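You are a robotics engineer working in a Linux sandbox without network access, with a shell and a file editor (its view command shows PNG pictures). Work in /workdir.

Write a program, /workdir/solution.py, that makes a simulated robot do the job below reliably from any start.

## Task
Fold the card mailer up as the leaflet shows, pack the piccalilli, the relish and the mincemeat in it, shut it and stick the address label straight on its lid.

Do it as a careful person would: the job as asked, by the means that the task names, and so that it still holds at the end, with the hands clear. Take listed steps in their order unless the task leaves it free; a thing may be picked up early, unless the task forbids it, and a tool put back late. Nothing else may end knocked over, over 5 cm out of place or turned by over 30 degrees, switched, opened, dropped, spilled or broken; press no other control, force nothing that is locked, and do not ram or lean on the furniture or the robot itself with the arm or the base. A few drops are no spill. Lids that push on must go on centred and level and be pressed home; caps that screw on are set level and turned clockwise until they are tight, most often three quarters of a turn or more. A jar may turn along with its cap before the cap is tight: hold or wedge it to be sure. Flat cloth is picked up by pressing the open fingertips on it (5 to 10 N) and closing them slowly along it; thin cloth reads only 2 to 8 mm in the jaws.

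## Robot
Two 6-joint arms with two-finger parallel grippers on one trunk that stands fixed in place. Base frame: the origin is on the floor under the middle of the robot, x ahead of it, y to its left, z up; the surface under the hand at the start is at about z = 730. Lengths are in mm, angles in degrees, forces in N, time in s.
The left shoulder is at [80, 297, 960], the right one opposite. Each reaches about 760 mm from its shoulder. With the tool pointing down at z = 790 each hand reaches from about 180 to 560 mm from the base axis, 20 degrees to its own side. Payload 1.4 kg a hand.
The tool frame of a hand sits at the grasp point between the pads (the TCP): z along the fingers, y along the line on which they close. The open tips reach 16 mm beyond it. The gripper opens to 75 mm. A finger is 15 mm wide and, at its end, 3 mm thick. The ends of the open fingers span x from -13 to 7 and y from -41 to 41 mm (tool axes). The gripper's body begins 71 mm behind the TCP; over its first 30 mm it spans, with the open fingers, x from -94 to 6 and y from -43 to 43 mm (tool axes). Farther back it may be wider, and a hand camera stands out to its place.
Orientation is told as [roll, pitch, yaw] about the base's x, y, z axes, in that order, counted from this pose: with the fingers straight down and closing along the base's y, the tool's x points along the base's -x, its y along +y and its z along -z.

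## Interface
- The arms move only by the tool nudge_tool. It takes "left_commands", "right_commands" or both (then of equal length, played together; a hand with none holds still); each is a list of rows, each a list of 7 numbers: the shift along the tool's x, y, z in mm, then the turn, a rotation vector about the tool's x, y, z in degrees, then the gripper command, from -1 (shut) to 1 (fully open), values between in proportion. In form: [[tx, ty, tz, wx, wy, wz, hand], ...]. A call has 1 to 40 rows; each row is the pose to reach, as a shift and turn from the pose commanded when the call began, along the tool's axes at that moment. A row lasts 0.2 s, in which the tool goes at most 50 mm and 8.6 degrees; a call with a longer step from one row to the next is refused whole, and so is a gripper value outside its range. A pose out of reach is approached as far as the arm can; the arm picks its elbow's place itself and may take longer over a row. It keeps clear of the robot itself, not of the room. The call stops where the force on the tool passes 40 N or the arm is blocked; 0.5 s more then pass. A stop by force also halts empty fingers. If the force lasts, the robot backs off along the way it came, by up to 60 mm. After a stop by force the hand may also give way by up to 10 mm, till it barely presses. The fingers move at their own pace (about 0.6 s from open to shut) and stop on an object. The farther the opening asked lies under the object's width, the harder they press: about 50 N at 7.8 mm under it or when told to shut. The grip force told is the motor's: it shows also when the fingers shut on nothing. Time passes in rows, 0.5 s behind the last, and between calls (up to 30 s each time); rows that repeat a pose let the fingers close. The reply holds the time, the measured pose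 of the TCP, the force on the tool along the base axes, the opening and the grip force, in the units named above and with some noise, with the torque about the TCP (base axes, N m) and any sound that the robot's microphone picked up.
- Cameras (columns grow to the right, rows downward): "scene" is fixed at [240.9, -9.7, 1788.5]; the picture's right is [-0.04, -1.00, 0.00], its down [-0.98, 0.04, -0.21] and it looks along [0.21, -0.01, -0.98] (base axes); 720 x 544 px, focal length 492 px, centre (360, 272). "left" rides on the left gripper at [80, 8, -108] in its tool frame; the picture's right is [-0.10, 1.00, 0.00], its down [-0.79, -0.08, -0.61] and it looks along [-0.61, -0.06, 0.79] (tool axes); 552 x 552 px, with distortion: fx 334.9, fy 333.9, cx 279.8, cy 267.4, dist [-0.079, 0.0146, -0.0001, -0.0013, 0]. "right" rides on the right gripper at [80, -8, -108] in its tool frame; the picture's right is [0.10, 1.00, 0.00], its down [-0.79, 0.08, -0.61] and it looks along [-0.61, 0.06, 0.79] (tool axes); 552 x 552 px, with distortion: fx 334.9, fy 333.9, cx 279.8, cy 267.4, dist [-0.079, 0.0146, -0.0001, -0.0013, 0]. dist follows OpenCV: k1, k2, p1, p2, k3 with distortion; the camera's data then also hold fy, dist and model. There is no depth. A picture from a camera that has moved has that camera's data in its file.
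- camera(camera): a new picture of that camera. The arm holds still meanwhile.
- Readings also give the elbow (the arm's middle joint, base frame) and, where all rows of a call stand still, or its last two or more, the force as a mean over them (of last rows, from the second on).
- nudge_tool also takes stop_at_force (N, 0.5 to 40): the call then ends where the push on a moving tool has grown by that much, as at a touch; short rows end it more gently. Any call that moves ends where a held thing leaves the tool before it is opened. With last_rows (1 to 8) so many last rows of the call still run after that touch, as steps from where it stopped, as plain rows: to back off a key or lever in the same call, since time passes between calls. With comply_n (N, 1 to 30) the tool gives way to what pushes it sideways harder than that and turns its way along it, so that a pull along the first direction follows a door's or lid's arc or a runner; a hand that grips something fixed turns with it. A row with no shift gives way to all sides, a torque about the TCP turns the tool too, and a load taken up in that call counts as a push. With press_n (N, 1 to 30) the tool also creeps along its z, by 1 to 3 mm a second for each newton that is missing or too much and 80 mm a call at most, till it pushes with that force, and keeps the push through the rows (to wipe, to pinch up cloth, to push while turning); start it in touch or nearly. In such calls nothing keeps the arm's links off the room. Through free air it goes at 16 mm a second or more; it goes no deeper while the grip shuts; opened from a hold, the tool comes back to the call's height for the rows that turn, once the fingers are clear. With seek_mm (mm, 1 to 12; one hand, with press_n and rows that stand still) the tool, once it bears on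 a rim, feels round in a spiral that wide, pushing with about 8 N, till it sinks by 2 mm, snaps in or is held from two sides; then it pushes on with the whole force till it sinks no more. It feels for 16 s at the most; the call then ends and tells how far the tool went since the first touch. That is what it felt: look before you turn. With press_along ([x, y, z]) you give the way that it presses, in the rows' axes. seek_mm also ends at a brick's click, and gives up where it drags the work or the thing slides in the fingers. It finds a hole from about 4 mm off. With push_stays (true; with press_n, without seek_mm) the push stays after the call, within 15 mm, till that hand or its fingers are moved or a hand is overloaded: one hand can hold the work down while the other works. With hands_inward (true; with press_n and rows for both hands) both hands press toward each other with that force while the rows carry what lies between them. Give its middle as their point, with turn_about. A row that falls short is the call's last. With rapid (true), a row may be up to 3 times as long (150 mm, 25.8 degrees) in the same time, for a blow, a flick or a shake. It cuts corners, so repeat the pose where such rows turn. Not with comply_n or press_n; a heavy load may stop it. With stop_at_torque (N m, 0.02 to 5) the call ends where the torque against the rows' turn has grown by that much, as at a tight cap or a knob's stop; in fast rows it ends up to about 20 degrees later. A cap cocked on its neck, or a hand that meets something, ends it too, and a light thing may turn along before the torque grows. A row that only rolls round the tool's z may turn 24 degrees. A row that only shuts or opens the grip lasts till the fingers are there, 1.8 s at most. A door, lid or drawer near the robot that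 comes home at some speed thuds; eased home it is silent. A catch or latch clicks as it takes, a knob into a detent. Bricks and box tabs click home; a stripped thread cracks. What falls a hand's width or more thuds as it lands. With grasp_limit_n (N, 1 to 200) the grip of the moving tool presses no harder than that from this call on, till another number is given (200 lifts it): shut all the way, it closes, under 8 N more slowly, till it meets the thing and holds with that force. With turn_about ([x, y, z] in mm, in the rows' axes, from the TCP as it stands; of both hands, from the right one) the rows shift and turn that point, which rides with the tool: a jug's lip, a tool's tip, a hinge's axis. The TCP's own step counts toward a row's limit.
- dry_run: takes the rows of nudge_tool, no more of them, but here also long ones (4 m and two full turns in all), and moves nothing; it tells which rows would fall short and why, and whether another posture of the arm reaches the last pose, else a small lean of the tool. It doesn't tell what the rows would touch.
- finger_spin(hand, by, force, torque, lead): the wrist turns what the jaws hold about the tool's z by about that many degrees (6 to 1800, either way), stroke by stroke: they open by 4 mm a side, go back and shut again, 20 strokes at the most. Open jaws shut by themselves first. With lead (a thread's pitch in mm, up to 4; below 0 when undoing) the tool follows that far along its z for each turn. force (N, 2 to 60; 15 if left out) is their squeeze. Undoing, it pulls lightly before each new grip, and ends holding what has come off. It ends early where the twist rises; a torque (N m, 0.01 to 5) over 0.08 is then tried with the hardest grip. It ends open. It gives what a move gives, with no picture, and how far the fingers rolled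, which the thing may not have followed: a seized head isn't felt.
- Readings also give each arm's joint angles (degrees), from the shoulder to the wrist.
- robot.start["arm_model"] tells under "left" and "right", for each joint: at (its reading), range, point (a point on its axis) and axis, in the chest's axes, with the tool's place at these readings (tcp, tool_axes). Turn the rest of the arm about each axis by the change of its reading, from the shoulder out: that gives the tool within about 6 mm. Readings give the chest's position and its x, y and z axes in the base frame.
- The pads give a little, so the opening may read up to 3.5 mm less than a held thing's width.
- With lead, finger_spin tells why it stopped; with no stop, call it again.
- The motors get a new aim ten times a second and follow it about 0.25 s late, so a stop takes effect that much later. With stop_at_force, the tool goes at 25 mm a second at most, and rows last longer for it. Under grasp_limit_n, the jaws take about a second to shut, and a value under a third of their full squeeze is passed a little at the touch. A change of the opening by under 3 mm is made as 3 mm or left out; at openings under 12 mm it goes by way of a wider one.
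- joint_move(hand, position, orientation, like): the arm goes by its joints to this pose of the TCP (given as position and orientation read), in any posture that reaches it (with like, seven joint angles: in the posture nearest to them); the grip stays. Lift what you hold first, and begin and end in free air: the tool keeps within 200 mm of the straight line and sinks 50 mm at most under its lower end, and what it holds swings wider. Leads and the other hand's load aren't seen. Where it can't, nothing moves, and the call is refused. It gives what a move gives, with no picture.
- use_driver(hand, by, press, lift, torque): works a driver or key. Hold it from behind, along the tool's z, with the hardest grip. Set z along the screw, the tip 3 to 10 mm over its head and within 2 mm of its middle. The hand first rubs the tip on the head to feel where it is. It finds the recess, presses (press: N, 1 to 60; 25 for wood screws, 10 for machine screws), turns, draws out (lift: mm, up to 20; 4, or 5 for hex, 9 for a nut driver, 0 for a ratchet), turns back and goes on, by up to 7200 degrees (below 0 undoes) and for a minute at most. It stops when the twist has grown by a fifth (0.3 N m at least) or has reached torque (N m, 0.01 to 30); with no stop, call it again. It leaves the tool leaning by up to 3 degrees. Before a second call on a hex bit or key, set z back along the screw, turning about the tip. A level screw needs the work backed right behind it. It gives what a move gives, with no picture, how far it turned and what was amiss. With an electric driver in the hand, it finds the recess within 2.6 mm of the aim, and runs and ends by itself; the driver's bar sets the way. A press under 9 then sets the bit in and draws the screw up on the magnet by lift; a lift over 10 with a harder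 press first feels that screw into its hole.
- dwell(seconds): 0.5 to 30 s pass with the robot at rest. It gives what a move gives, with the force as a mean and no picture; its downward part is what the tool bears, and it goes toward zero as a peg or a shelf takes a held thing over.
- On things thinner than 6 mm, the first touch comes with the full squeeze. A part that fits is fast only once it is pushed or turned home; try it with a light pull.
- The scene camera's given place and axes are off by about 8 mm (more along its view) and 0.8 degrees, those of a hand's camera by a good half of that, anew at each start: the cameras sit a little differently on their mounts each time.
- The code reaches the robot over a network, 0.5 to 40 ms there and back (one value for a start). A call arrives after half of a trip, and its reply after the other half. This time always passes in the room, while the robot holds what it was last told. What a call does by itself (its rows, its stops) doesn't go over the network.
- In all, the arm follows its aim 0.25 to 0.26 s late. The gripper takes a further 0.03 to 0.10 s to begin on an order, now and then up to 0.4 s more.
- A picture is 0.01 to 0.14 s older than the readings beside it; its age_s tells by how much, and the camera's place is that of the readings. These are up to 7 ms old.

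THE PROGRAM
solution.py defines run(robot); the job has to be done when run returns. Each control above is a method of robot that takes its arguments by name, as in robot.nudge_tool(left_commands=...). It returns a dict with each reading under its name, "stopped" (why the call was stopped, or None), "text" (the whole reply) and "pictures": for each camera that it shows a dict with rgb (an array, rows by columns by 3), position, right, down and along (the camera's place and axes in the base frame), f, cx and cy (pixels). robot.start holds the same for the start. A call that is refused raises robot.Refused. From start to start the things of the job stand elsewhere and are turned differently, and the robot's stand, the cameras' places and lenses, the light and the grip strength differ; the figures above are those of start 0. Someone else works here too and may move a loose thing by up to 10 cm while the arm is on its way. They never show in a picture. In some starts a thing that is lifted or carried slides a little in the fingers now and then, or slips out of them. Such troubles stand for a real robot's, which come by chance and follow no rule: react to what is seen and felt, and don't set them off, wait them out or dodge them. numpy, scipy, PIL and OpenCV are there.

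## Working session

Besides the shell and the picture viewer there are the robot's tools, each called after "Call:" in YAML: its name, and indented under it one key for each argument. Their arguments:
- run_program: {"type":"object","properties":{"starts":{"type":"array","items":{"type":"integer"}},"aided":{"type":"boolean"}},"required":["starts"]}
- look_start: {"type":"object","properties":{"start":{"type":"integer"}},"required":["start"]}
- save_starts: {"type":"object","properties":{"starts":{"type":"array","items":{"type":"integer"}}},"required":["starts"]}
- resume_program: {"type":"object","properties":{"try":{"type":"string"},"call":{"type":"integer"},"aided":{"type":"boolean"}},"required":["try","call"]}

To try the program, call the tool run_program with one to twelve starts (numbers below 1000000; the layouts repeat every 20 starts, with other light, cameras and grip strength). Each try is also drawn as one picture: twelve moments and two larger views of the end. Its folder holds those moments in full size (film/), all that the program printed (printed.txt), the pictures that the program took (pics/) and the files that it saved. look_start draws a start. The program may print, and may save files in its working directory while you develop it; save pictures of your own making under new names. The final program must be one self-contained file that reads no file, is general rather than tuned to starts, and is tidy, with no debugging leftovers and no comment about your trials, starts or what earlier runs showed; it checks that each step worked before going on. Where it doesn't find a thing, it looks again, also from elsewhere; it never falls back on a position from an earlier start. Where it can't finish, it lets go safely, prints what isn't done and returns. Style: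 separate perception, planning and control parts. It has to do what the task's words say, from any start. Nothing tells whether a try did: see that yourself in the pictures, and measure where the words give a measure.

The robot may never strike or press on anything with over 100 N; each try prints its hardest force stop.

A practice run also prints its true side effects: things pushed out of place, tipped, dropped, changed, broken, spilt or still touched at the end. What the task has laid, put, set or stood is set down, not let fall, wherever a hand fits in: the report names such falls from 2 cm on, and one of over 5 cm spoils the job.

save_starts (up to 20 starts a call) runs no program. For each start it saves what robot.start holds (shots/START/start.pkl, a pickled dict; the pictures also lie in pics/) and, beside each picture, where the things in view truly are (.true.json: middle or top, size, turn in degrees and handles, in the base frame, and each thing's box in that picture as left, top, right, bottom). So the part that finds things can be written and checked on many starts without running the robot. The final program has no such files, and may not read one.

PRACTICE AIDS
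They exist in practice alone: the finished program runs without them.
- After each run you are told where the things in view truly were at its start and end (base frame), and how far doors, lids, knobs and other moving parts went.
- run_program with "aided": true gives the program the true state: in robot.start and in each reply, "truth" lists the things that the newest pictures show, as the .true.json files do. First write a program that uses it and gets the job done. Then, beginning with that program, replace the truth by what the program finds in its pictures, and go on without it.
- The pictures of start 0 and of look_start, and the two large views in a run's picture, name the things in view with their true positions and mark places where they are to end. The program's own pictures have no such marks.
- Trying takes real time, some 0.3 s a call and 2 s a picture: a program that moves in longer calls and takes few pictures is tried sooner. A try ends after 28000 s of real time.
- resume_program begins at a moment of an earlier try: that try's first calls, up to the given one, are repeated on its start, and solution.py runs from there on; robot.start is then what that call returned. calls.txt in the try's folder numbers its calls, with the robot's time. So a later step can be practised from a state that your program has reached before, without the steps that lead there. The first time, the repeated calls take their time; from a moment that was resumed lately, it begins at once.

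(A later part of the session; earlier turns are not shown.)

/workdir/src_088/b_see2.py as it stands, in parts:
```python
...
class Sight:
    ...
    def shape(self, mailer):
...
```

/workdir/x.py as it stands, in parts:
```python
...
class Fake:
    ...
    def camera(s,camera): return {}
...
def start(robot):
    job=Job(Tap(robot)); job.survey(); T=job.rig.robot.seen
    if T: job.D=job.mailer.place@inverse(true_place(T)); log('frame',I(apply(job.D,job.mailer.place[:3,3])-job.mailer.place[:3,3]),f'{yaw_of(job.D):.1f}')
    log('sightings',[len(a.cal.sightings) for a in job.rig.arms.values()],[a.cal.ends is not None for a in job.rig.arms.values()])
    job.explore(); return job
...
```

Call:
run_program:
  starts: [300,301,302,303]

```text
start 300: the program ran to its end; ended at 1235 s after 609 calls; force stops 0; side effects: none; picture: runs/092_start300/film.png
truly, at the start (base frame, mm): card mailer middle [388.0, 18.0, 740.0], turned -90.0 degrees; piccalilli middle [343.0, 281.0, 758.0], turned -60.0 degrees; card mailer inside top [392.0, 18.0, 742.0], turned -90.0 degrees; relish middle [478.0, 359.0, 758.0], turned -90.0 degrees; mincemeat middle [662.0, 334.0, 755.0], turned 23.0 degrees; address label middle [506.0, -316.0, 814.0], turned -90.0 degrees; card mailer left inner wall middle [387.0, 195.0, 740.0], turned to -0.0 degrees (shut 90.0, open 0.0); card mailer left wall top middle [387.0, 166.0, 740.0], turned to -0.0 degrees (shut 90.0, open 0.0); card mailer left front ear middle [311.0, 127.0, 740.0], turned to -0.0 degrees (shut 90.0, open 0.0); card mailer left outer wall middle [388.0, 136.0, 740.0], turned to 0.0 degrees (shut 90.0, open 0.0); card mailer left back ear middle [464.0, 128.0, 740.0], turned to 0.0 degrees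 (shut 90.0, open 0.0); label feeder middle [558.0, -316.0, 776.0], turned -90.0 degrees; card mailer right inner wall middle [389.0, -158.0, 740.0], turned to -0.0 degrees (shut 90.0, open 0.0); card mailer front wall middle [311.0, 18.0, 740.0], turned to 0.0 degrees (shut 90.0, open 0.0); card mailer right wall top middle [389.0, -129.0, 740.0], turned to -0.0 degrees (shut 90.0, open 0.0); card mailer left lid wing middle [543.0, 118.0, 740.0], turned to 0.0 degrees (shut 90.0, open 0.0)
truly, at the end (base frame, mm): card mailer middle [383.0, -173.0, 740.0], turned -79.0 degrees; piccalilli middle [394.0, -166.0, 761.0], turned -108.0 degrees; card mailer inside top [387.0, -172.0, 742.0], turned -79.0 degrees; relish middle [450.0, 347.0, 758.0], turned 159.0 degrees; mincemeat middle [366.0, -124.0, 761.0], turned -57.0 degrees; address label middle [507.0, -316.0, 814.0], turned -90.0 degrees; card mailer right wall top middle [400.0, -259.0, 794.0], turned to 76.1 degrees (shut 90.0, open 0.0); card mailer right outer wall middle [401.0, -262.0, 767.0], turned to 89.6 degrees (shut 90.0, open 0.0); card mailer right lid wing middle [471.0, -256.0, 841.0], turned to 0.0 degrees (shut 90.0, open 0.0); card mailer front wall middle [332.0, -183.0, 767.0], turned to 89.4 degrees (shut 90.0, open 0.0); label feeder middle [559.0, -316.0, 776.0], turned -90.0 degrees; card mailer lid middle [451.0, -159.0, 840.0], turned to -20.3 degrees (shut 90.0, open 0.0); card mailer tuck flap middle [477.0, -154.0, 908.0], turned to -1.4 degrees (shut 90.0, open 0.0); card mailer back wall middle [433.0, -163.0, 767.0], turned to 89.6 degrees (shut 90.0, open 0.0)
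truly, parts that move: card mailer left inner wall turns from 90 (shut) to 0 (open) degrees: -0 at the start, -0 to 109.9 on the way, 88.6 at the end; card mailer left wall top turns from 90 (shut) to 0 (open) degrees: -0 at the start, -0.2 to 99.4 on the way, 90.7 at the end; card mailer left front ear turns from 90 (shut) to 0 (open) degrees: -0 at the start, -0.6 to 157.9 on the way, 89.4 at the end; card mailer left outer wall turns from 90 (shut) to 0 (open) degrees: 0 at the start, -0.1 to 90.5 on the way, 89.5 at the end; card mailer left back ear turns from 90 (shut) to 0 (open) degrees: 0 at the start, -17.3 to 148.9 on the way, 89.4 at the end; card mailer right inner wall turns from 90 (shut) to 0 (open) degrees: -0 at the start, -0 to 109 on the way, 102.9 at the end; card mailer front wall turns from 90 (shut) to 0 (open) degrees: 0 at the start, 0 to 134.5 on the way, 89.4 at the end; card mailer right wall top turns from 90 (shut) to 0 (open) degrees: -0 at the start, -0 to 86.3 on the way, 76.1 at the end
Could not pack the piccalilli: the piccalilli is no longer where it was.
Could not pack the relish: the relish is not in the hand.
Not done: pack the relish; fold the left wing; fold the right wing; fold the tuck flap; shut the lid; stick the label on.

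start 301: the program ran to its end; ended at 1330 s after 588 calls; force stops 0; side effects: none; picture: runs/092_start301/film.png
truly, at the start (base frame, mm): card mailer middle [290.0, -125.0, 740.0], turned -90.0 degrees; piccalilli middle [212.0, 118.0, 758.0], turned -69.0 degrees; card mailer inside top [294.0, -125.0, 742.0], turned -90.0 degrees; relish middle [216.0, 194.0, 758.0], turned 151.0 degrees; mincemeat middle [531.0, 205.0, 758.0], turned 2.0 degrees; address label middle [408.0, -460.0, 814.0], turned -90.0 degrees; card mailer left inner wall middle [289.0, 51.0, 740.0], turned to -0.0 degrees (shut 90.0, open 0.0); card mailer left wall top middle [290.0, 22.0, 740.0], turned to -0.0 degrees (shut 90.0, open 0.0); card mailer right outer wall middle [291.0, -243.0, 740.0], turned to 0.0 degrees (shut 90.0, open 0.0); card mailer right back ear middle [367.0, -235.0, 740.0], turned to 0.0 degrees (shut 90.0, open 0.0); card mailer left outer wall middle [290.0, -8.0, 740.0], turned to 0.0 degrees (shut 90.0, open 0.0); card mailer right wall top middle [291.0, -273.0, 740.0], turned to -0.0 degrees (shut 90.0, open 0.0); card mailer right inner wall middle [291.0, -302.0, 740.0], turned to -0.0 degrees (shut 90.0, open 0.0); card mailer left back ear middle [366.0, -15.0, 740.0], turned to 0.0 degrees (shut 90.0, open 0.0); card mailer right front ear middle [214.0, -235.0, 740.0], turned to -0.0 degrees (shut 90.0, open 0.0); card mailer back wall middle [368.0, -125.0, 740.0], turned to -0.0 degrees (shut 90.0, open 0.0)
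truly, at the end (base frame, mm): address label middle [386.0, 19.0, 793.0], turned -96.0 degrees; label feeder middle [460.0, -460.0, 776.0], turned -89.0 degrees; card mailer left wall top middle [389.0, 128.0, 793.0], turned to 91.0 degrees (shut 90.0, open 0.0); card mailer left outer wall middle [389.0, 131.0, 767.0], turned to 89.5 degrees (shut 90.0, open 0.0); card mailer left lid wing middle [389.0, 119.0, 772.0], turned to 91.3 degrees (shut 90.0, open 0.0)
truly, parts that move: card mailer left inner wall turns from 90 (shut) to 0 (open) degrees: -0 at the start, -0 to 109.5 on the way, 88.2 at the end; card mailer left wall top turns from 90 (shut) to 0 (open) degrees: -0 at the start, -0.2 to 99.3 on the way, 91 at the end; card mailer right outer wall turns from 90 (shut) to 0 (open) degrees: 0 at the start, 0 to 90.5 on the way, 89.5 at the end; card mailer right back ear turns from 90 (shut) to 0 (open) degrees: 0 at the start, -16.9 to 160 on the way, 89.4 at the end; card mailer left outer wall turns from 90 (shut) to 0 (open) degrees: 0 at the start, -0.7 to 90.5 on the way, 89.5 at the end; card mailer right wall top turns from 90 (shut) to 0 (open) degrees: -0 at the start, -0 to 90.2 on the way, 84.2 at the end; card mailer right inner wall turns from 90 (shut) to 0 (open) degrees: -0 at the start, -0 to 109.1 on the way, 94.9 at the end; card mailer left back ear turns from 90 (shut) to 0 (open) degrees: 0 at the start, -16.9 to 145.9 on the way, 89.4 at the end
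The mailer is folded, packed, shut and labelled.

start 302: the program ran to its end; ended at 1530 s after 704 calls; force stops 0; side effects: none; picture: runs/092_start302/film.png
truly, at the start (base frame, mm): card mailer middle [347.0, -30.0, 740.0], turned -90.0 degrees; piccalilli middle [341.0, 287.0, 758.0], turned 177.0 degrees; card mailer inside top [351.0, -30.0, 742.0], turned -90.0 degrees; relish middle [282.0, 208.0, 758.0], turned -91.0 degrees; mincemeat middle [600.0, 274.0, 758.0], turned -96.0 degrees; address label middle [461.0, -365.0, 814.0], turned -90.0 degrees; card mailer left inner wall middle [348.0, 147.0, 740.0], turned to -0.0 degrees (shut 90.0, open 0.0); card mailer left wall top middle [348.0, 118.0, 740.0], turned to -0.0 degrees (shut 90.0, open 0.0); card mailer left outer wall middle [347.0, 88.0, 740.0], turned to 0.0 degrees (shut 90.0, open 0.0); card mailer left front ear middle [271.0, 81.0, 740.0], turned to -0.0 degrees (shut 90.0, open 0.0); card mailer left back ear middle [424.0, 80.0, 740.0], turned to 0.0 degrees (shut 90.0, open 0.0); card mailer left lid wing middle [503.0, 68.0, 740.0], turned to 0.0 degrees (shut 90.0, open 0.0); card mailer front wall middle [269.0, -29.0, 740.0], turned to 0.0 degrees (shut 90.0, open 0.0); card mailer back wall middle [425.0, -30.0, 740.0], turned to -0.0 degrees (shut 90.0, open 0.0); label feeder middle [513.0, -366.0, 776.0], turned -90.0 degrees; parcel project board middle [414.0, -30.0, 734.0], turned -90.0 degrees
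truly, at the end (base frame, mm): address label middle [394.0, 17.0, 793.0], turned -88.0 degrees; label feeder middle [513.0, -365.0, 776.0], turned -89.0 degrees; card mailer left wall top middle [392.0, 127.0, 793.0], turned to 94.1 degrees (shut 90.0, open 0.0); card mailer left outer wall middle [392.0, 131.0, 767.0], turned to 89.5 degrees (shut 90.0, open 0.0); card mailer left inner wall middle [392.0, 124.0, 767.0], turned to 85.1 degrees (shut 90.0, open 0.0); card mailer left lid wing middle [392.0, 119.0, 772.0], turned to 90.3 degrees (shut 90.0, open 0.0)
truly, parts that move: card mailer left inner wall turns from 90 (shut) to 0 (open) degrees: -0 at the start, -0 to 110.3 on the way, 85.1 at the end; card mailer left wall top turns from 90 (shut) to 0 (open) degrees: -0 at the start, -0.3 to 99.3 on the way, 94.1 at the end; card mailer left outer wall turns from 90 (shut) to 0 (open) degrees: 0 at the start, -0.7 to 90.5 on the way, 89.5 at the end; card mailer left front ear turns from 90 (shut) to 0 (open) degrees: -0 at the start, -3.7 to 160.4 on the way, 89.5 at the end; card mailer left back ear turns from 90 (shut) to 0 (open) degrees: 0 at the start, -17.8 to 151.3 on the way, 89.4 at the end; card mailer left lid wing turns from 90 (shut) to 0 (open) degrees: 0 at the start, 0 to 154.2 on the way, 90.3 at the end; card mailer front wall turns from 90 (shut) to 0 (open) degrees: 0 at the start, 0 to 136.4 on the way, 89.3 at the end; card mailer back wall turns from 90 (shut) to 0 (open) degrees: -0 at the start, -0 to 144.2 on the way, 91.2 at the end
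Could not pack the mincemeat: the mincemeat is not in the hand.
The mailer is folded, packed, shut and labelled.

start 303: the program ran to its end; ended at 1476 s after 659 calls; force stops 1, the hardest at 42 N; side effects: none; picture: runs/092_start303/film.png
truly, at the start (base frame, mm): card mailer middle [349.0, -8.0, 740.0], turned -91.0 degrees; piccalilli middle [260.0, 202.0, 758.0], turned 142.0 degrees; card mailer inside top [353.0, -8.0, 742.0], turned -91.0 degrees; relish middle [445.0, 331.0, 758.0], turned -91.0 degrees; mincemeat middle [607.0, 319.0, 758.0], turned 10.0 degrees; address label middle [460.0, -344.0, 814.0], turned -91.0 degrees; card mailer right outer wall middle [347.0, -125.0, 740.0], turned to 0.0 degrees (shut 90.0, open 0.0); card mailer right front ear middle [270.0, -116.0, 740.0], turned to -0.0 degrees (shut 90.0, open 0.0); card mailer right wall top middle [346.0, -155.0, 740.0], turned to -0.0 degrees (shut 90.0, open 0.0); card mailer front wall middle [271.0, -6.0, 740.0], turned to 0.0 degrees (shut 90.0, open 0.0); card mailer right inner wall middle [346.0, -184.0, 740.0], turned to -0.0 degrees (shut 90.0, open 0.0); card mailer right back ear middle [424.0, -118.0, 740.0], turned to 0.0 degrees (shut 90.0, open 0.0); card mailer back wall middle [427.0, -9.0, 740.0], turned to -0.0 degrees (shut 90.0, open 0.0); parcel project board middle [416.0, -8.0, 734.0], turned -91.0 degrees; card mailer right lid wing middle [502.0, -108.0, 740.0], turned to 0.0 degrees (shut 90.0, open 0.0); card mailer left front ear middle [274.0, 103.0, 740.0], turned to -0.0 degrees (shut 90.0, open 0.0)
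truly, at the end (base frame, mm): address label middle [387.0, 14.0, 793.0], turned -94.0 degrees; label feeder middle [512.0, -345.0, 776.0], turned -91.0 degrees; card mailer left wall top middle [390.0, 124.0, 794.0], turned to 90.0 degrees (shut 90.0, open 0.0); card mailer left outer wall middle [390.0, 127.0, 767.0], turned to 89.5 degrees (shut 90.0, open 0.0); card mailer left lid wing middle [390.0, 116.0, 772.0], turned to 89.5 degrees (shut 90.0, open 0.0)
truly, parts that move: card mailer right outer wall turns from 90 (shut) to 0 (open) degrees: 0 at the start, 0 to 90.5 on the way, 89.6 at the end; card mailer right front ear turns from 90 (shut) to 0 (open) degrees: -0 at the start, -5.4 to 158.5 on the way, 89.4 at the end; card mailer right wall top turns from 90 (shut) to 0 (open) degrees: -0 at the start, -0.1 to 85.5 on the way, 79.1 at the end; card mailer front wall turns from 90 (shut) to 0 (open) degrees: 0 at the start, 0 to 137.3 on the way, 89.3 at the end; card mailer right inner wall turns from 90 (shut) to 0 (open) degrees: -0 at the start, -0 to 108.8 on the way, 100 at the end; card mailer right back ear turns from 90 (shut) to 0 (open) degrees: 0 at the start, -16.5 to 155.2 on the way, 89.5 at the end; card mailer back wall turns from 90 (shut) to 0 (open) degrees: -0 at the start, -0 to 143.6 on the way, 91.1 at the end; card mailer right lid wing turns from 90 (shut) to 0 (open) degrees: 0 at the start, 0 to 156.7 on the way, 90.9 at the end
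Could not pack the piccalilli: the piccalilli is no longer where it was.
The mailer is folded, packed, shut and labelled.
```

View /workdir/runs/092_start300/film.png

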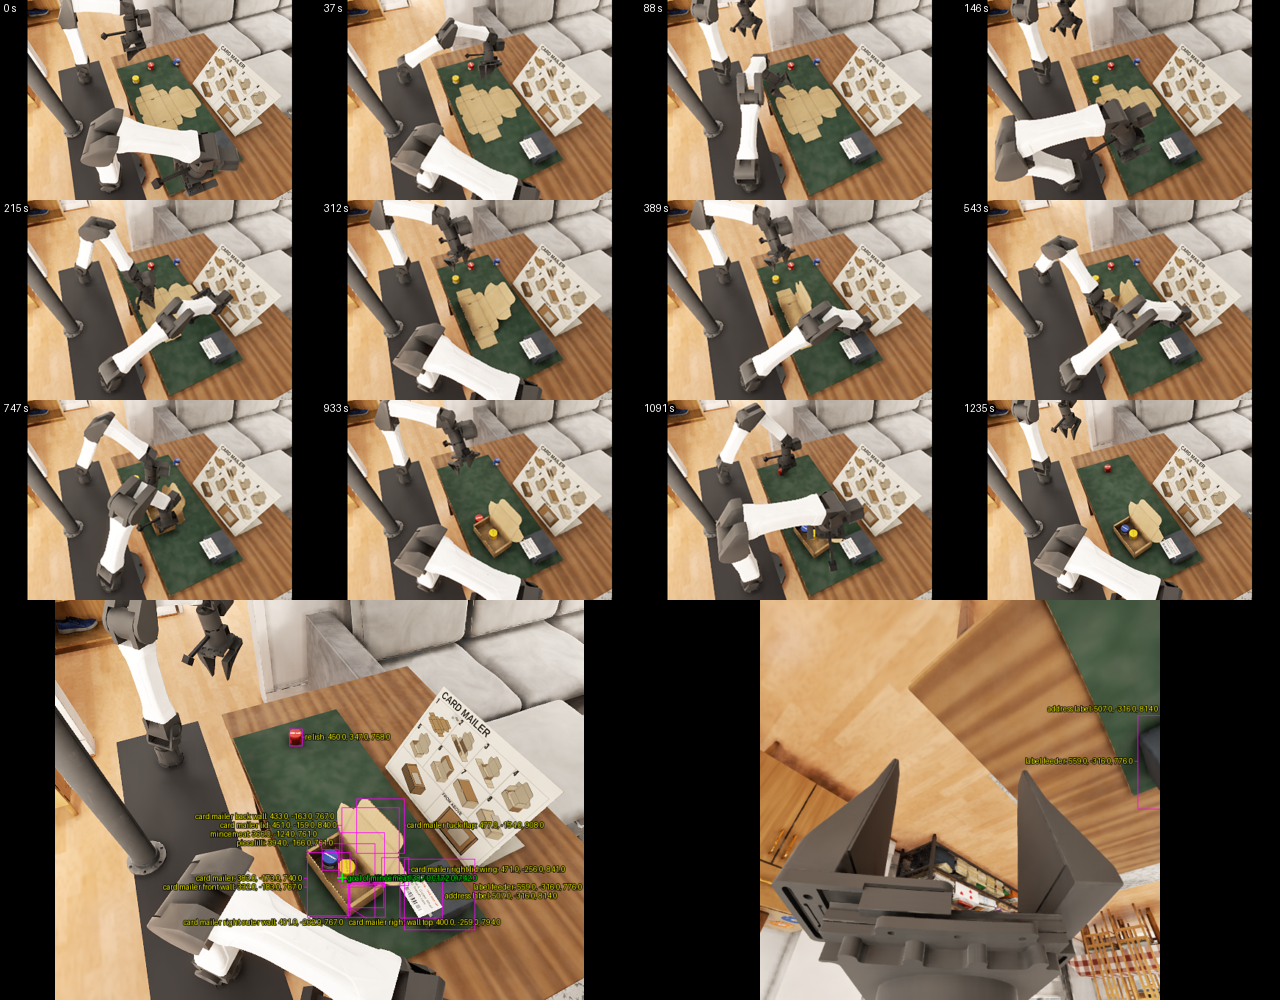

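```bash
cd /workdir && cp -r src src_092 && cp solution.py v/solution_092.py; ls runs/092_start300 runs/092_start300/pics | head -30; tail -5 runs/092_start300/calls.txt | cut -c1-300; cat runs/092_start300/printed.txt
```

```text
runs/092_start300:
calls.txt
film
film.png
pics
printed.txt
solution.py

runs/092_start300/pics:
000_left.json
000_left.png
000_right.json
000_right.png
000_scene.json
000_scene.png
002_scene.json
002_scene.png
005_left.json
005_left.png
007_left.json
007_left.png
010_left.json
010_left.png
012_left.json
012_left.png
015_left.json
015_left.png
017_left.json
017_left.png
020_left.json
605 1224.9 s nudge_tool
606 1226.4 s nudge_tool
607 1226.5 s camera
608 1230.5 s nudge_tool
609 1234.9 s nudge_tool
Could not pack the piccalilli: the piccalilli is no longer where it was.
Could not pack the relish: the relish is not in the hand.
Not done: pack the relish; fold the left wing; fold the right wing; fold the tuck flap; shut the lid; stick the label on.
```

```bash
cd /workdir && ls runs/092_start300/film; awk '$2>830 && $2<1060 {printf "%s:%s:%s ", $1,$2,substr($4,1,3)}' runs/092_start300/calls.txt; ls runs/092_start300/pics/*.png | tail -52 | xargs -n1 basename | tr '\n' ' '; sed -n 325,420p src/d_plan.py
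```

```text
00_0s.png
01_37s.png
02_88s.png
03_146s.png
04_215s.png
05_312s.png
06_389s.png
07_543s.png
08_747s.png
09_933s.png
10_1091s.png
11_1235s.png
351:831.5:nud 352:838.1:nud 353:838.1:cam 354:838.1:cam 355:843.2:nud 356:843.2:cam 357:850.1:nud 358:852.5:nud 359:853.6:nud 360:854.7:nud 361:854.7:cam 362:856.1:nud 363:857.6:nud 364:858.8:nud 365:860.9:nud 366:862.4:nud 367:865.4:nud 368:866.1:joi 369:867.2:nud 370:867.9:joi 371:871.9:nud 372:872.6:nud 373:873.5:nud 374:874.9:nud 375:881.5:nud 376:884.3:nud 377:884.3:cam 378:884.3:cam 379:889.0:nud 380:889.0:cam 381:895.8:nud 382:898.8:nud 383:899.9:nud 384:900.0:cam 385:901.3:nud 386:902.6:nud 387:903.8:nud 388:905.7:nud 389:907.2:nud 390:912.2:nud 391:915.1:nud 392:916.3:nud 393:917.4:nud 394:918.5:nud 395:919.7:nud 396:920.8:nud 397:922.1:nud 398:923.2:nud 399:924.8:nud 400:926.1:nud 401:927.6:nud 402:927.6:cam 403:932.9:nud 404:939.5:nud 405:939.5:cam 406:939.5:cam 407:943.6:nud 408:943.6:cam 409:947.3:nud 410:947.3:cam 411:948.7:nud 412:948.7:cam 413:950.9:nud 414:952.0:nud 415:952.0:cam 416:953.5:nud 417:954.8:nud 418:955.9:nud 419:957.9:nud 420:959.4:nud 421:963.8:nud 422:965.5:nud 423:966.9:nud 424:968.4:nud 425:968.4:cam 426:972.0:nud 427:972.1:cam 428:978.5:nud 429:980.9:nud 430:982.0:nud 431:982.1:cam 432:983.4:nud 433:984.8:nud 434:985.9:nud 435:988.0:nud 436:989.6:nud 437:995.2:nud 438:997.4:nud 439:998.5:nud 440:999.6:nud 441:1000.7:nud 442:1001.7:nud 443:1002.8:nud 444:1003.9:nud 445:1005.1:nud 446:1006.6:nud 447:1007.9:nud 448:1009.7:nud 449:1009.7:cam 450:1013.2:nud 451:1017.4:nud 452:1017.4:cam 453:1017.4:cam 454:1021.8:nud 455:1021.9:cam 456:1023.1:nud 457:1023.1:cam 458:1027.8:nud 459:1028.9:nud 460:1028.9:cam 461:1030.3:nud 462:1031.6:nud 463:1032.8:nud 464:1034.7:nud 465:1036.2:nud 466:1041.2:nud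 467:1042.9:nud 468:1044.2:nud 469:1045.8:nud 470:1045.8:cam 471:1049.3:nud 472:1049.3:cam 473:1050.5:nud 474:1050.5:cam 475:1053.1:nud 476:1054.3:nud 477:1055.4:nud 478:1055.4:cam 479:1056.8:nud 480:1058.1:nud 481:1059.2:nud 426_right.png 428_left.png 432_left.png 450_left.png 454_left.png 455_right.png 457_right.png 459_left.png 461_left.png 464_left.png 474_left.png 476_left.png 481_left.png 499_left.png 502_left.png 503_right.png 505_left.png 507_left.png 510_left.png 521_left.png 523_left.png 525_left.png 529_left.png 539_left.png 541_left.png 543_left.png 547_left.png 558_left.png 560_left.png 562_left.png 565_left.png 575_left.png 577_left.png 579_left.png 582_left.png 592_left.png 594_left.png 596_left.png 598_left.png 609_left.png 611_left.png 613_left.png 618_left.png 628_left.png 630_left.png 632_left.png 634_left.png 644_left.png 646_left.png 649_left.png 651_left.png 661_left.png     """The tool pose from which the hand's camera looks along a heading, and so steeply down, at a point."""
    axes = tool_axes(toward, 71 - slope, toward)
    return pose(axes, aim - axes @ (distance * unit((-0.33, 0, 0.94)) + vec(80, 0, -108)))


def watch_pose(arm, mailer):
    x, z = (60, 10) if mailer.angles["back wall"] < 25 else (0, 25) if mailer.angles["lid"] > 80 else (30, 55)
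    y = 0 if is_locked(mailer, arm.hand) else 35 * arm.side
    return viewpoint(mailer.point("base", x, y, z), 360, -68 * arm.side, 46)


def view_from_above(arm, aim, distance, room, headings):
    """A handy pose from which to look at a point, from farther off if need be."""
    ways = [(farther, toward, slope) for farther in (0, 70, 150) for toward in headings for slope in (35, 45, 55, 65)]
    tools = np.array([viewpoint(aim, distance + farther, toward, slope) for farther, toward, slope in ways])
    cost = strain(arm, tools, 75.0, room, care=20) + np.array(ways) @ (0.1, 0, -0.2) + 5 * tools[:, 0, 0]
    return tools[cost.argmin()] if np.isfinite(cost.min()) else arm.wanted


def work_place(board, mailer):
    """Where the blank should lie for the next fold: as near to what suits the arms as the board allows."""
    x, half = board.frame[0, 3], board.half[0]
    front = 130 if mailer.angles["front wall"] < 60 else 58
    back = 222 if mailer.angles["back wall"] < 25 else 164
    x = np.clip(355, x - half + front, x + half - back)
    return flat_pose(x, -5 - 1.6 * max(x - 390, 0), 0, CARD_Z)


def packing_place(board, y=0.0):
    return flat_pose(max(370, board.frame[0, 3] - board.half[0] + 58), y, 0, CARD_Z)


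def clear_of_jars(place, jars, side):
    """This place of the mailer, moved away from the jars that would hinder a hand at one side of it."""
    spots = [apply(inverse(place), jar[:3, 3]) for jar in jars]
    nearest = min([side * y for x, y, _ in spots if abs(x + 20) < 130 and side * y > 0], default=999)
    return shifted(place, -side * np.clip(320 - nearest, 0, 120) * Y)


NEAREST_X = 327.0
SHUTTING_PLACE = flat_pose(385, 45, 0, CARD_Z)


def astray(place, wanted):
    x, y, *_, yaw = untwist(inverse(wanted) @ place)
    return not (-8 < x < 14 and abs(y) < 20 and abs(yaw) < 5)


def in_the_way(points, places):
    """Whether jars at these points hinder the folding of a blank that lies at one of these places."""
    x, y, _ = np.moveaxis([apply(inverse(place), points) for place in places], -1, 0)
    return np.any((x < 280) & (np.abs(y) < np.where(x < 120, 243, 185)), 0)


def beyond_edge(board, points):
    return (np.abs(apply(inverse(board.frame), points)) - board.half)[..., :2].max(-1)


def over_edge(board, points):
    """Whether jars at these points may stand askew over the board's edge."""
    return np.abs(beyond_edge(board, points) - 4) < 26


def free_spot(arm, jar, board, places, things):
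    """A place near a jar, on the board or just beside one of its ends, that is handy for the arm and out of the way."""
    (a, b, top) = board.half
    spots = apply(board.frame, lift(np.mgrid[45 - a:a - 35:10, -b - 55:b + 60:10].reshape(2, -1).T, top))
    spots[beyond_edge(board, spots) > 0, 2] = TABLE_Z
    spots = spots[np.abs(beyond_edge(board, spots) - 4) > 38]
    spots = spots[~in_the_way(spots, [shifted(place, side * 15 * Y) for place in places for side in (-1, 1)])]
    gaps = np.linalg.norm(spots[:, None, :2] - things[::3, :2], axis=2).min(1)
    x, y, _ = apply(inverse(places[-1]), spots).T
    reach = np.linalg.norm(spots[:, :2] - arm.kin.base[:2], axis=1)
    cost = (np.linalg.norm(spots - jar[:3, 3], axis=1) + np.maximum(75 - gaps, 0) ** 2 + 150 * ((x < 135) & (np.abs(y) < 320))
            + 5 * np.maximum(np.abs(reach - 370) - 90, 0) + 250 * (spots[:, 2] < BOARD_Z - 4))
    return pose(None, spots[cost.argmin()])


def survey_poses(arm, blank):
    """Varied poses from which the hand's camera sees the blank."""
    rng = np.random.default_rng(0)
    poses = []
    for _ in range(4000):
        aim = apply(blank, np.r_[rng.uniform(-10, 70), rng.uniform(-50, 50), 0])
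        way = bearing(arm, aim)
        axes = tool_axes(way + rng.uniform(-105, 105), rng.uniform(0, 50), way + rng.uniform(-110, 110))
        sight = axes @ unit((-0.38, 0, 0.92))
        tool = pose(axes, aim - sight * rng.uniform(190, 300) - axes @ vec(80, 0, -108))
        if (sight[2] < -0.65 and arm.kin.slack(arm.cal.solve(tool)) > 5 and platform_gap(tool) > 25
                and apply(tool, hand_points(75))[:, 2].min() > BOARD_Z + 65):
            poses.append(tool)
    angles = np.array([arm.cal.solve(t) for t in poses]) / (15, 20, 25, 30, 25, 50)
    chosen = [int(np.linalg.norm(angles - np.median(angles, 0), axis=1).argmin())]
    while len(chosen) < min(14, len(poses)):
        chosen.append(int(np.linalg.norm(angles[:, None] - angles[chosen], axis=2).min(1).argmax()))
    order = [chosen.pop(0)]
```

```bash
cd /workdir && ls runs/092_start300/pics/*.png | tail -62 | head -12 | xargs -n1 basename | tr '\n' ' '; cat > mont.py <<'EOF'
import sys,cv2,numpy as np,glob
d=glob.glob('/workdir/runs/'+sys.argv[1]+'*')[0]
ims=[]
for n in sys.argv[2:]:
    f=(glob.glob(f'{d}/pics/{n}*.png')+glob.glob(f'{d}/film/{n}*.png'))[0]
    im=cv2.imread(f); im=cv2.resize(im,(int(im.shape[1]*400/im.shape[0]),400))[:,:400]; cv2.putText(im,n,(5,20),0,.7,(0,255,255),2); ims.append(im)
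while len(ims)%3: ims.append(np.zeros_like(ims[0]))
cv2.imwrite('/workdir/v/m.png',np.vstack([np.hstack(ims[i:i+3]) for i in range(0,len(ims),3)]))
EOF
python mont.py 092_start300 425_ 428_ 432_ 450_ 454_ 455_
```

```text
372_left.png 373_right.png 375_left.png 378_left.png 396_left.png 400_left.png 401_right.png 403_left.png 408_left.png 425_left.png 426_right.png 428_left.png 
```

View /workdir/v/m.png

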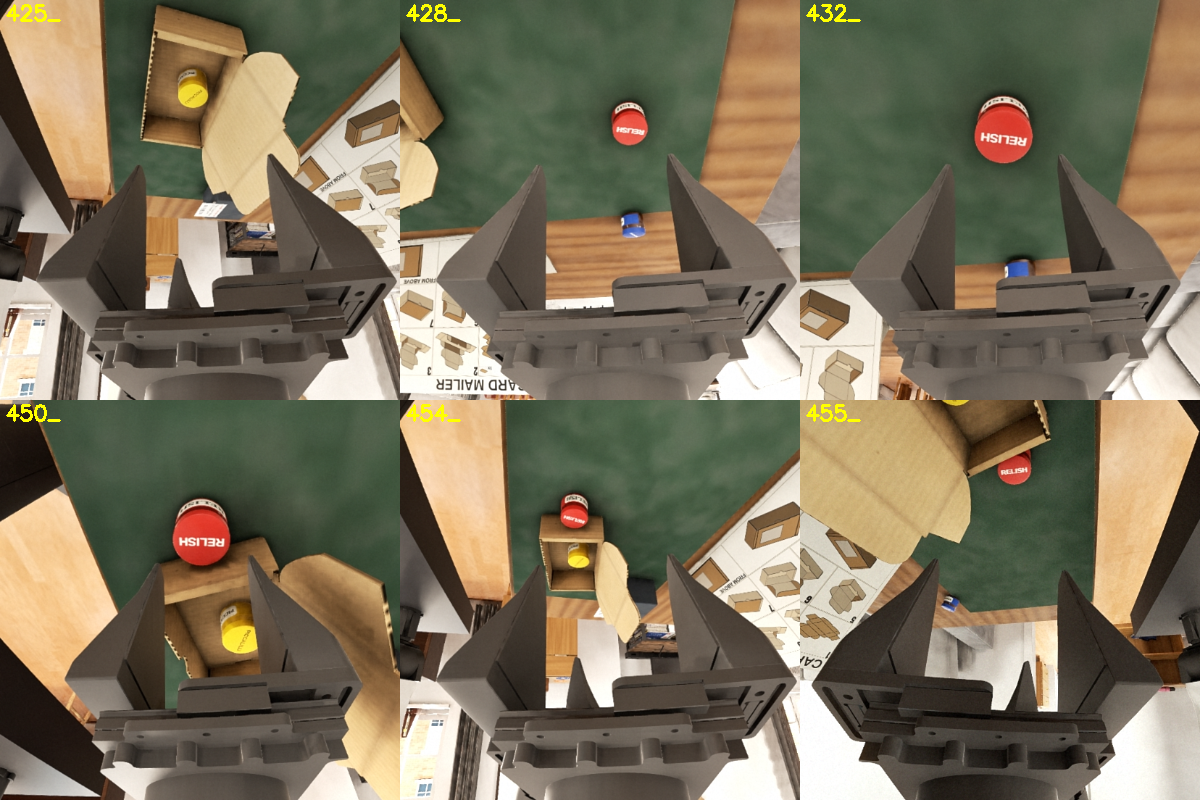

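```bash
cd /workdir && cat > solution.py <<'EOF'
def run(robot):
    print(robot.start['left_position'], robot.start['left_orientation'], robot.start['left_width'])
    for c in ('left','right'):
        r=robot.camera(camera=c)
        print([(t['name'],t['centre'],t.get('tilt')) for t in r['truth'] if t['name'] in ('relish','card mailer','piccalilli')])
EOF
```

```text
(no output)
```

Call:
resume_program:
  try: "092_start300"
  call: 394
  aided: true

```text
start 300: the program ran to its end; ended at 919 s after 2 calls; force stops 0; side effects: jp jar2 is still touched; picture: runs/093_start300/film.png
truly, at the start (base frame, mm): card mailer middle [388.0, 18.0, 740.0], turned -90.0 degrees; piccalilli middle [343.0, 281.0, 758.0], turned -60.0 degrees; card mailer inside top [392.0, 18.0, 742.0], turned -90.0 degrees; relish middle [478.0, 359.0, 758.0], turned -90.0 degrees; mincemeat middle [662.0, 334.0, 755.0], turned 23.0 degrees; address label middle [506.0, -316.0, 814.0], turned -90.0 degrees; card mailer left inner wall middle [387.0, 195.0, 740.0], turned to -0.0 degrees (shut 90.0, open 0.0); card mailer left wall top middle [387.0, 166.0, 740.0], turned to -0.0 degrees (shut 90.0, open 0.0); card mailer left front ear middle [311.0, 127.0, 740.0], turned to -0.0 degrees (shut 90.0, open 0.0); card mailer left outer wall middle [388.0, 136.0, 740.0], turned to 0.0 degrees (shut 90.0, open 0.0); card mailer left back ear middle [464.0, 128.0, 740.0], turned to 0.0 degrees (shut 90.0, open 0.0); label feeder middle [558.0, -316.0, 776.0], turned -90.0 degrees; card mailer right inner wall middle [389.0, -158.0, 740.0], turned to -0.0 degrees (shut 90.0, open 0.0); card mailer front wall middle [311.0, 18.0, 740.0], turned to 0.0 degrees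 (shut 90.0, open 0.0); card mailer right wall top middle [389.0, -129.0, 740.0], turned to -0.0 degrees (shut 90.0, open 0.0); card mailer left lid wing middle [543.0, 118.0, 740.0], turned to 0.0 degrees (shut 90.0, open 0.0)
truly, at the end (base frame, mm): card mailer middle [383.0, -171.0, 740.0], turned -79.0 degrees; piccalilli middle [394.0, -164.0, 761.0], turned -108.0 degrees; card mailer inside top [387.0, -170.0, 742.0], turned -79.0 degrees; relish middle [365.0, -54.0, 801.0], turned 173.0 degrees; mincemeat middle [662.0, 334.0, 755.0], turned 24.0 degrees; address label middle [507.0, -316.0, 814.0], turned -90.0 degrees; card mailer left wall top middle [366.0, -85.0, 793.0], turned to 90.7 degrees (shut 90.0, open 0.0); card mailer left lid wing middle [433.0, -60.0, 841.0], turned to 0.0 degrees (shut 90.0, open 0.0); card mailer left outer wall middle [365.0, -82.0, 767.0], turned to 89.5 degrees (shut 90.0, open 0.0); card mailer left inner wall middle [367.0, -89.0, 768.0], turned to 88.5 degrees (shut 90.0, open 0.0); card mailer lid middle [452.0, -157.0, 840.0], turned to -20.7 degrees (shut 90.0, open 0.0); card mailer back wall middle [434.0, -161.0, 767.0], turned to 89.3 degrees (shut 90.0, open 0.0); parcel project board middle [456.0, 18.0, 734.0], turned -90.0 degrees; card mailer front wall middle [333.0, -181.0, 767.0], turned to 89.4 degrees (shut 90.0, open 0.0); card mailer tuck flap middle [479.0, -152.0, 907.0], turned to -1.4 degrees (shut 90.0, open 0.0); card mailer right wall top middle [400.0, -257.0, 794.0], turned to 76.1 degrees (shut 90.0, open 0.0)
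truly, parts that move: card mailer left inner wall turns from 90 (shut) to 0 (open) degrees: -0 at the start, -0 to 109.9 on the way, 88.5 at the end; card mailer left wall top turns from 90 (shut) to 0 (open) degrees: -0 at the start, -0.2 to 99.4 on the way, 90.7 at the end; card mailer left front ear turns from 90 (shut) to 0 (open) degrees: -0 at the start, -0.6 to 157.9 on the way, 89.4 at the end; card mailer left outer wall turns from 90 (shut) to 0 (open) degrees: 0 at the start, -0.1 to 90.5 on the way, 89.5 at the end; card mailer left back ear turns from 90 (shut) to 0 (open) degrees: 0 at the start, -17.3 to 148.9 on the way, 89.4 at the end; card mailer right inner wall turns from 90 (shut) to 0 (open) degrees: -0 at the start, -0 to 109 on the way, 102.9 at the end; card mailer front wall turns from 90 (shut) to 0 (open) degrees: 0 at the start, 0 to 134.5 on the way, 89.4 at the end; card mailer right wall top turns from 90 (shut) to 0 (open) degrees: -0 at the start, -0 to 86.3 on the way, 76.1 at the end
[364.1, -46.5, 837.1] [-0.5, -0.1, -87.8] 40.9
[('card mailer', [383.0, -171.0, 740.0], 0), ('piccalilli', [394.0, -164.0, 761.0], 0), ('relish', [364.0, -54.0, 801.0], 1)]
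[('card mailer', [383.0, -171.0, 740.0], 0), ('piccalilli', [394.0, -164.0, 761.0], 0), ('relish', [364.0, -54.0, 801.0], 1)]
```

```bash
cd /workdir && cat src/b_see3.py; grep -n "JAR_GRIP\b.*=" src/*.py | head -3; grep -n "def by_walls" -A22 src/d_plan.py
```

```text
# ----------------------------------------------------------------------
# Seeing the board, the jars and the label
# ----------------------------------------------------------------------

def patches(mask, least, bridge=1):
    """The convex outlines of a mask's larger patches; gaps of so many pixels do not part them."""
    mask = cv2.morphologyEx(np.uint8(mask), cv2.MORPH_OPEN, np.ones((3, 3)))
    mask = cv2.morphologyEx(mask, cv2.MORPH_CLOSE, np.ones((bridge, bridge)))
    outlines, _ = cv2.findContours(mask, cv2.RETR_EXTERNAL, cv2.CHAIN_APPROX_SIMPLE)
    return [cv2.convexHull(outline)[:, 0] for outline in outlines if cv2.contourArea(outline) > least]


def rectangle(points):
    """The middle and heading of the rectangle round points on a level, and its sides, the shorter first."""
    (x, y), sides, angle = cv2.minAreaRect(np.float32(points[:, :2]))
    angle += 90 * (sides[0] > sides[1])
    return flat_pose(x, y, (angle + 90) % 180 - 90, points[0, 2]), np.sort(sides)


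def find_board(views, blank):
    """The green board under the blank."""
    points = np.vstack([view.on_level(patch, BOARD_Z) for view in views for patch in patches(is_green(view.image), 6000)]
                       + [apply(blank, lift(BLANK, -THICK))])
    frame, (a, b) = rectangle(points[np.linalg.norm(points - blank[:3, 3], axis=1) < 700])
    return Block(frame, (-a / 2, a / 2), (-b / 2, b / 2), (TABLE_Z - BOARD_Z, 0))


def lid_colour(view, name):
    r, g, b = np.moveaxis(np.log(view.image + 10), -1, 0)
    return {"piccalilli": (2.5 * g - b - 1.5 * r > 0.5) & (r > g - 0.06), "relish": (r - 2 * g + b > 0.33) & (r - g > 0.45),
            "mincemeat": (b - r > 0.45) & (b - g > 0.3)}[name]


def jar_patches(view, name, board, feeder):
    """Patches that may be this jar, each joined with its neighbours: how much of a jar each would be, where it would
    stand, and its outline."""
    found, parts = [], patches(lid_colour(view, name), 40, 7)
    for part in parts:
        ray = view.on_level(part, BOARD_Z + 28).mean(0) - view.pose[:3, 3]
        radius = JAR_RADIUS * view.f[0] / np.linalg.norm(ray)
        near = [other for other in parts if np.linalg.norm(other.mean(0) - part.mean(0)) < 1.6 * radius]
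        patch = cv2.convexHull(np.vstack(near))[:, 0]
        place, share = view.on_level(patch, BOARD_Z + 28).mean(0), cv2.contourArea(patch) / (np.pi * radius ** 2)
        clear = board.distance(place) < 170 and not (feeder and feeder.distance(place) < 30)
        if 0.15 < share < 6 and ray @ view.pose[:3, 2] > 0 and clear:
            found.append((min(share, 1 / share + 0.3), place, patch))
    return found


def fit_jar(outlines, middle, tilt, spread):
    """The pose of the middle of a jar whose lid lies within the coloured outlines, where nothing grey hides it, as they
    lie within the jar; and the misfit."""
    ways = np.array([heading(h)[:2] for h in range(0, 360, 12)]).T
    rings = np.array([JAR_RADIUS * heading(h) + z * Z for z in (19, 11, -19) for h in range(0, 360, 10)])

    def placed(x):
        return pose(from_rotvec((*(tilt + x[3:]), 0)), middle + x[:3])

    def hidden(view, x):
        lid = view.project(apply(placed(x), rings[:72]))
        pixels = lid[(lid @ ways).argmax(0)] - 2 * ways.T
        colours = view.sample(pixels)
        return np.ptp(colours, axis=1) <= 0.27 * colours.max(1)

    def misfit(x, unseen):
        parts = [x / spread]
        for (view, patch), unsure in zip(outlines, unseen):
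            seen, reach = (patch @ ways).max(0), view.project(apply(placed(x), rings)) @ ways
            off = seen - np.clip(seen, np.where(unsure, -np.inf, reach[:72].max(0)), reach.max(0))
            parts.append(np.sign(off) * np.sqrt(2 * np.log1p(off ** 2 / 8)))
        return np.concatenate(parts)

    fit = least_squares(misfit, np.zeros(5), args=([False] * len(outlines),), max_nfev=15)
    fit = least_squares(misfit, fit.x, args=([hidden(view, fit.x) for view, _ in outlines],), max_nfev=10)
    return placed(fit.x), fit.cost / len(outlines)


Lie = namedtuple("Lie", "doubt height tilt height_spread tilt_spread")


def jar_lies(point, board, mailer, fallen):
    """The ways in which a jar may rest near a point: on the level, askew over the board's edge, or fallen."""
    x, y, _ = apply(inverse(board.frame), point)
    beyond = np.abs([x, y]) - board.half[:2]
    inside = PANELS["base"].covers(apply(inverse(mailer.place), [point]))[0]
    level = CARD_Z if inside else BOARD_Z if beyond.max() < 8 else TABLE_Z
    lies = [Lie(0, level + 19, (0, 0), 1.2, 0.5), Lie(6, level + 19, (0, 0), 2, 12)]
    if -15 < beyond.max() < 35:
        outward = board.frame[:3, beyond.argmax()] * np.sign((x, y)[beyond.argmax()])
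        lies.append(Lie(1, TABLE_Z + 25, 20 * np.cross(Z, outward)[:2], 1.2, 2))
    if fallen:
        lies += [Lie(12, level + 70, (0, 0), 6, 12)] + [Lie(12, level + 21, 90 * heading(h)[:2], 2, 20) for h in range(0, 360, 45)]
    return lies


def find_jar(views, name, board, feeder, mailer, fallen):
    """The pose of a jar's foot and its misfit, or None."""
    found = [(*max(each, key=lambda f: f[0]), view) for view in views for each in [jar_patches(view, name, board, feeder)] if each]
    if not found:
        return None, np.inf
    most, place, *_ = max(found, key=lambda f: f[0])
    outlines = [(view, patch) for share, spot, patch, view in found if share > 0.6 * most and np.linalg.norm(spot - place) < 90]
    place = fit_jar(outlines, place - 9 * Z, (0, 0), vec(99, 99, 2, 0.5, 0.5))[0][:3, 3]
    best, least = None, np.inf
    for doubt, height, tilt, up, tip in jar_lies(place, board, mailer, fallen):
        if doubt < least:
            jar, misfit = fit_jar(outlines, vec(*place[:2], height), tilt, vec(99, 99, up, tip, tip))
            if misfit + doubt < least:
                best, least = jar @ pose(None, -JAR_HEIGHT / 2 * Z), misfit + doubt
    return best if best[2, 2] < 0.7 else pose(None, apply(best, JAR_GRIP) - JAR_GRIP), least + 30 * max(0.7 - most, 0)


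LABEL = mirrored([(-31, 42.5), (31, 42.5)])


def fit_label(view, guess):
    """The level pose near a guess that lays the label's outline on white edges, and the share of it that has such edges."""
    flat, direction = along_outline(LABEL, 3.0)
    points, outward, x = lift(flat), np.cross(Z, lift(direction)), np.zeros(6)
    spread = vec(20, 20, 0.3, 0.05, 0.05, 20)
    for reach in (7, 4, 2):
        steps = np.arange(-reach - 1.5, reach + 1.6, 0.25)
        lines = view.project(apply(guess @ twist(x), points[:, None] + steps[:, None] * outward[:, None]))
        white = view.sample(lines).min(2)
        drop = (white[:, :-12] - white[:, 12:]) * (white[:, :-12] > 0.8 * np.percentile(white, 95))
        drop = np.minimum(drop, white[:, :-12] - np.maximum.accumulate(white[:, :11:-1], 1)[:, ::-1] + 15)
        good = (drop.max(1) > 25) & view.inside(lines).all(1)
        pixels, along = lines[good, drop.argmax(1)[good] + 6], direction[good]
        along = np.subtract(*view.project(apply(guess @ twist(x), [points[good] + lift(along), points[good]])))
        normals = along[:, ::-1] * (1, -1) / np.linalg.norm(along, axis=1, keepdims=True)

        def misfit(x):
            return np.r_[np.sum((view.project(apply(guess @ twist(x), points[good])) - pixels) * normals, 1), x / spread]

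        fit = least_squares(misfit, x, loss="soft_l1", f_scale=reach / 6)
        x = fit.x
    return guess @ twist(x), np.sum(np.abs(fit.fun[:-6]) < 1) / len(points)


def white_share(view, label, mailer):
    """The share of a label with this pose that looks white beside the mailer's lid."""
    colours = view.sample(view.project(apply(label, lift(np.mgrid[-10:30:4, -38:40:4].reshape(2, -1).T))))
    card = np.median(view.sample(view.project(apply(mailer.frames["lid"], PANELS["lid"].cloud))), 0)
    return np.mean(colours.min(1) > 0.75 * np.maximum(colours.max(1), card.max()))


def find_label(views, z):
    """The pose of the label where it lies level at about this height, or None."""
    found = []
    for view in views:
        white = view.image.min(2)
        for share in (0.85, 0.72, 0.55):
            for patch in patches((white > share * white.max()) & (white > 0.75 * view.image.max(2)), 400, 5):
                guess, sides = rectangle(view.on_level(patch, z))
                if np.all(np.abs(sides / np.ptp(LABEL, axis=0) - 1) < 0.25):
                    label, seen = fit_label(view, guess)
                    found += [(seen / np.linalg.norm((label - view.pose)[:3, 3]), label)] * int(seen > 0.6)
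    return max(found, key=lambda f: f[0])[1] if found else None
src/a_geom.py:285:JAR_RADIUS, JAR_HEIGHT, JAR_GRIP = 21.0, 38.0, vec(0, 0, 27)
241:def by_walls(mailer, side, walls, force):
242-    """Ways of gripping upright walls from above: the front wall toward a side, or that side's wall."""
243-    s = SIDES[side]
244-    spots = {"front": [(X, -51.5, s * y) for y in (24, 36, 48, 60)], "side": [(Y, x, s * 87.3) for x in (-28, -16, -4)]}
245-    tools = np.concatenate([touching(gripping(mailer.direction("base", normal), -Z, range(-48, 49, 8)),
246-                                     Touch(mailer.point("base", x, y, 19), 0 * Z, None))
247-                            for wall in walls for normal, x, y in spots[wall]])
248-    return Holds(tools, 0.004 * lean_of(tools[:, :3, :3]) ** 2, force, 16.0 if "side" in walls else 8.0)
249-
250-
251-def holding_poses(arm, holds, room, count=14):
252-    """Good and unlike poses among the holds, with their costs."""
253-    tools = holds.tools
254-    cost = holds.prices + strain(arm, shifted(tools, 3 * Z), holds.width, room, -holds.force * Z)
255-    wrists, found = tools[:, :3, :3] @ WRIST + tools[:, :3, 3], []
256-    while len(found) < count and cost.min() < 150:
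257-        best = (cost - 0.03 * len(found) * arm.side * wrists[:, 1]).argmin()
258-        found.append((tools[best], cost[best]))
259-        cost[(np.linalg.norm(wrists - wrists[best], axis=1) < 30) & (tools[:, :3, 0] @ tools[best, :3, 0] > 0.6)] = np.inf
260-    return found
261-
262-
263-def plan_route(arm, goal, width, room, other, load=0.0):
```

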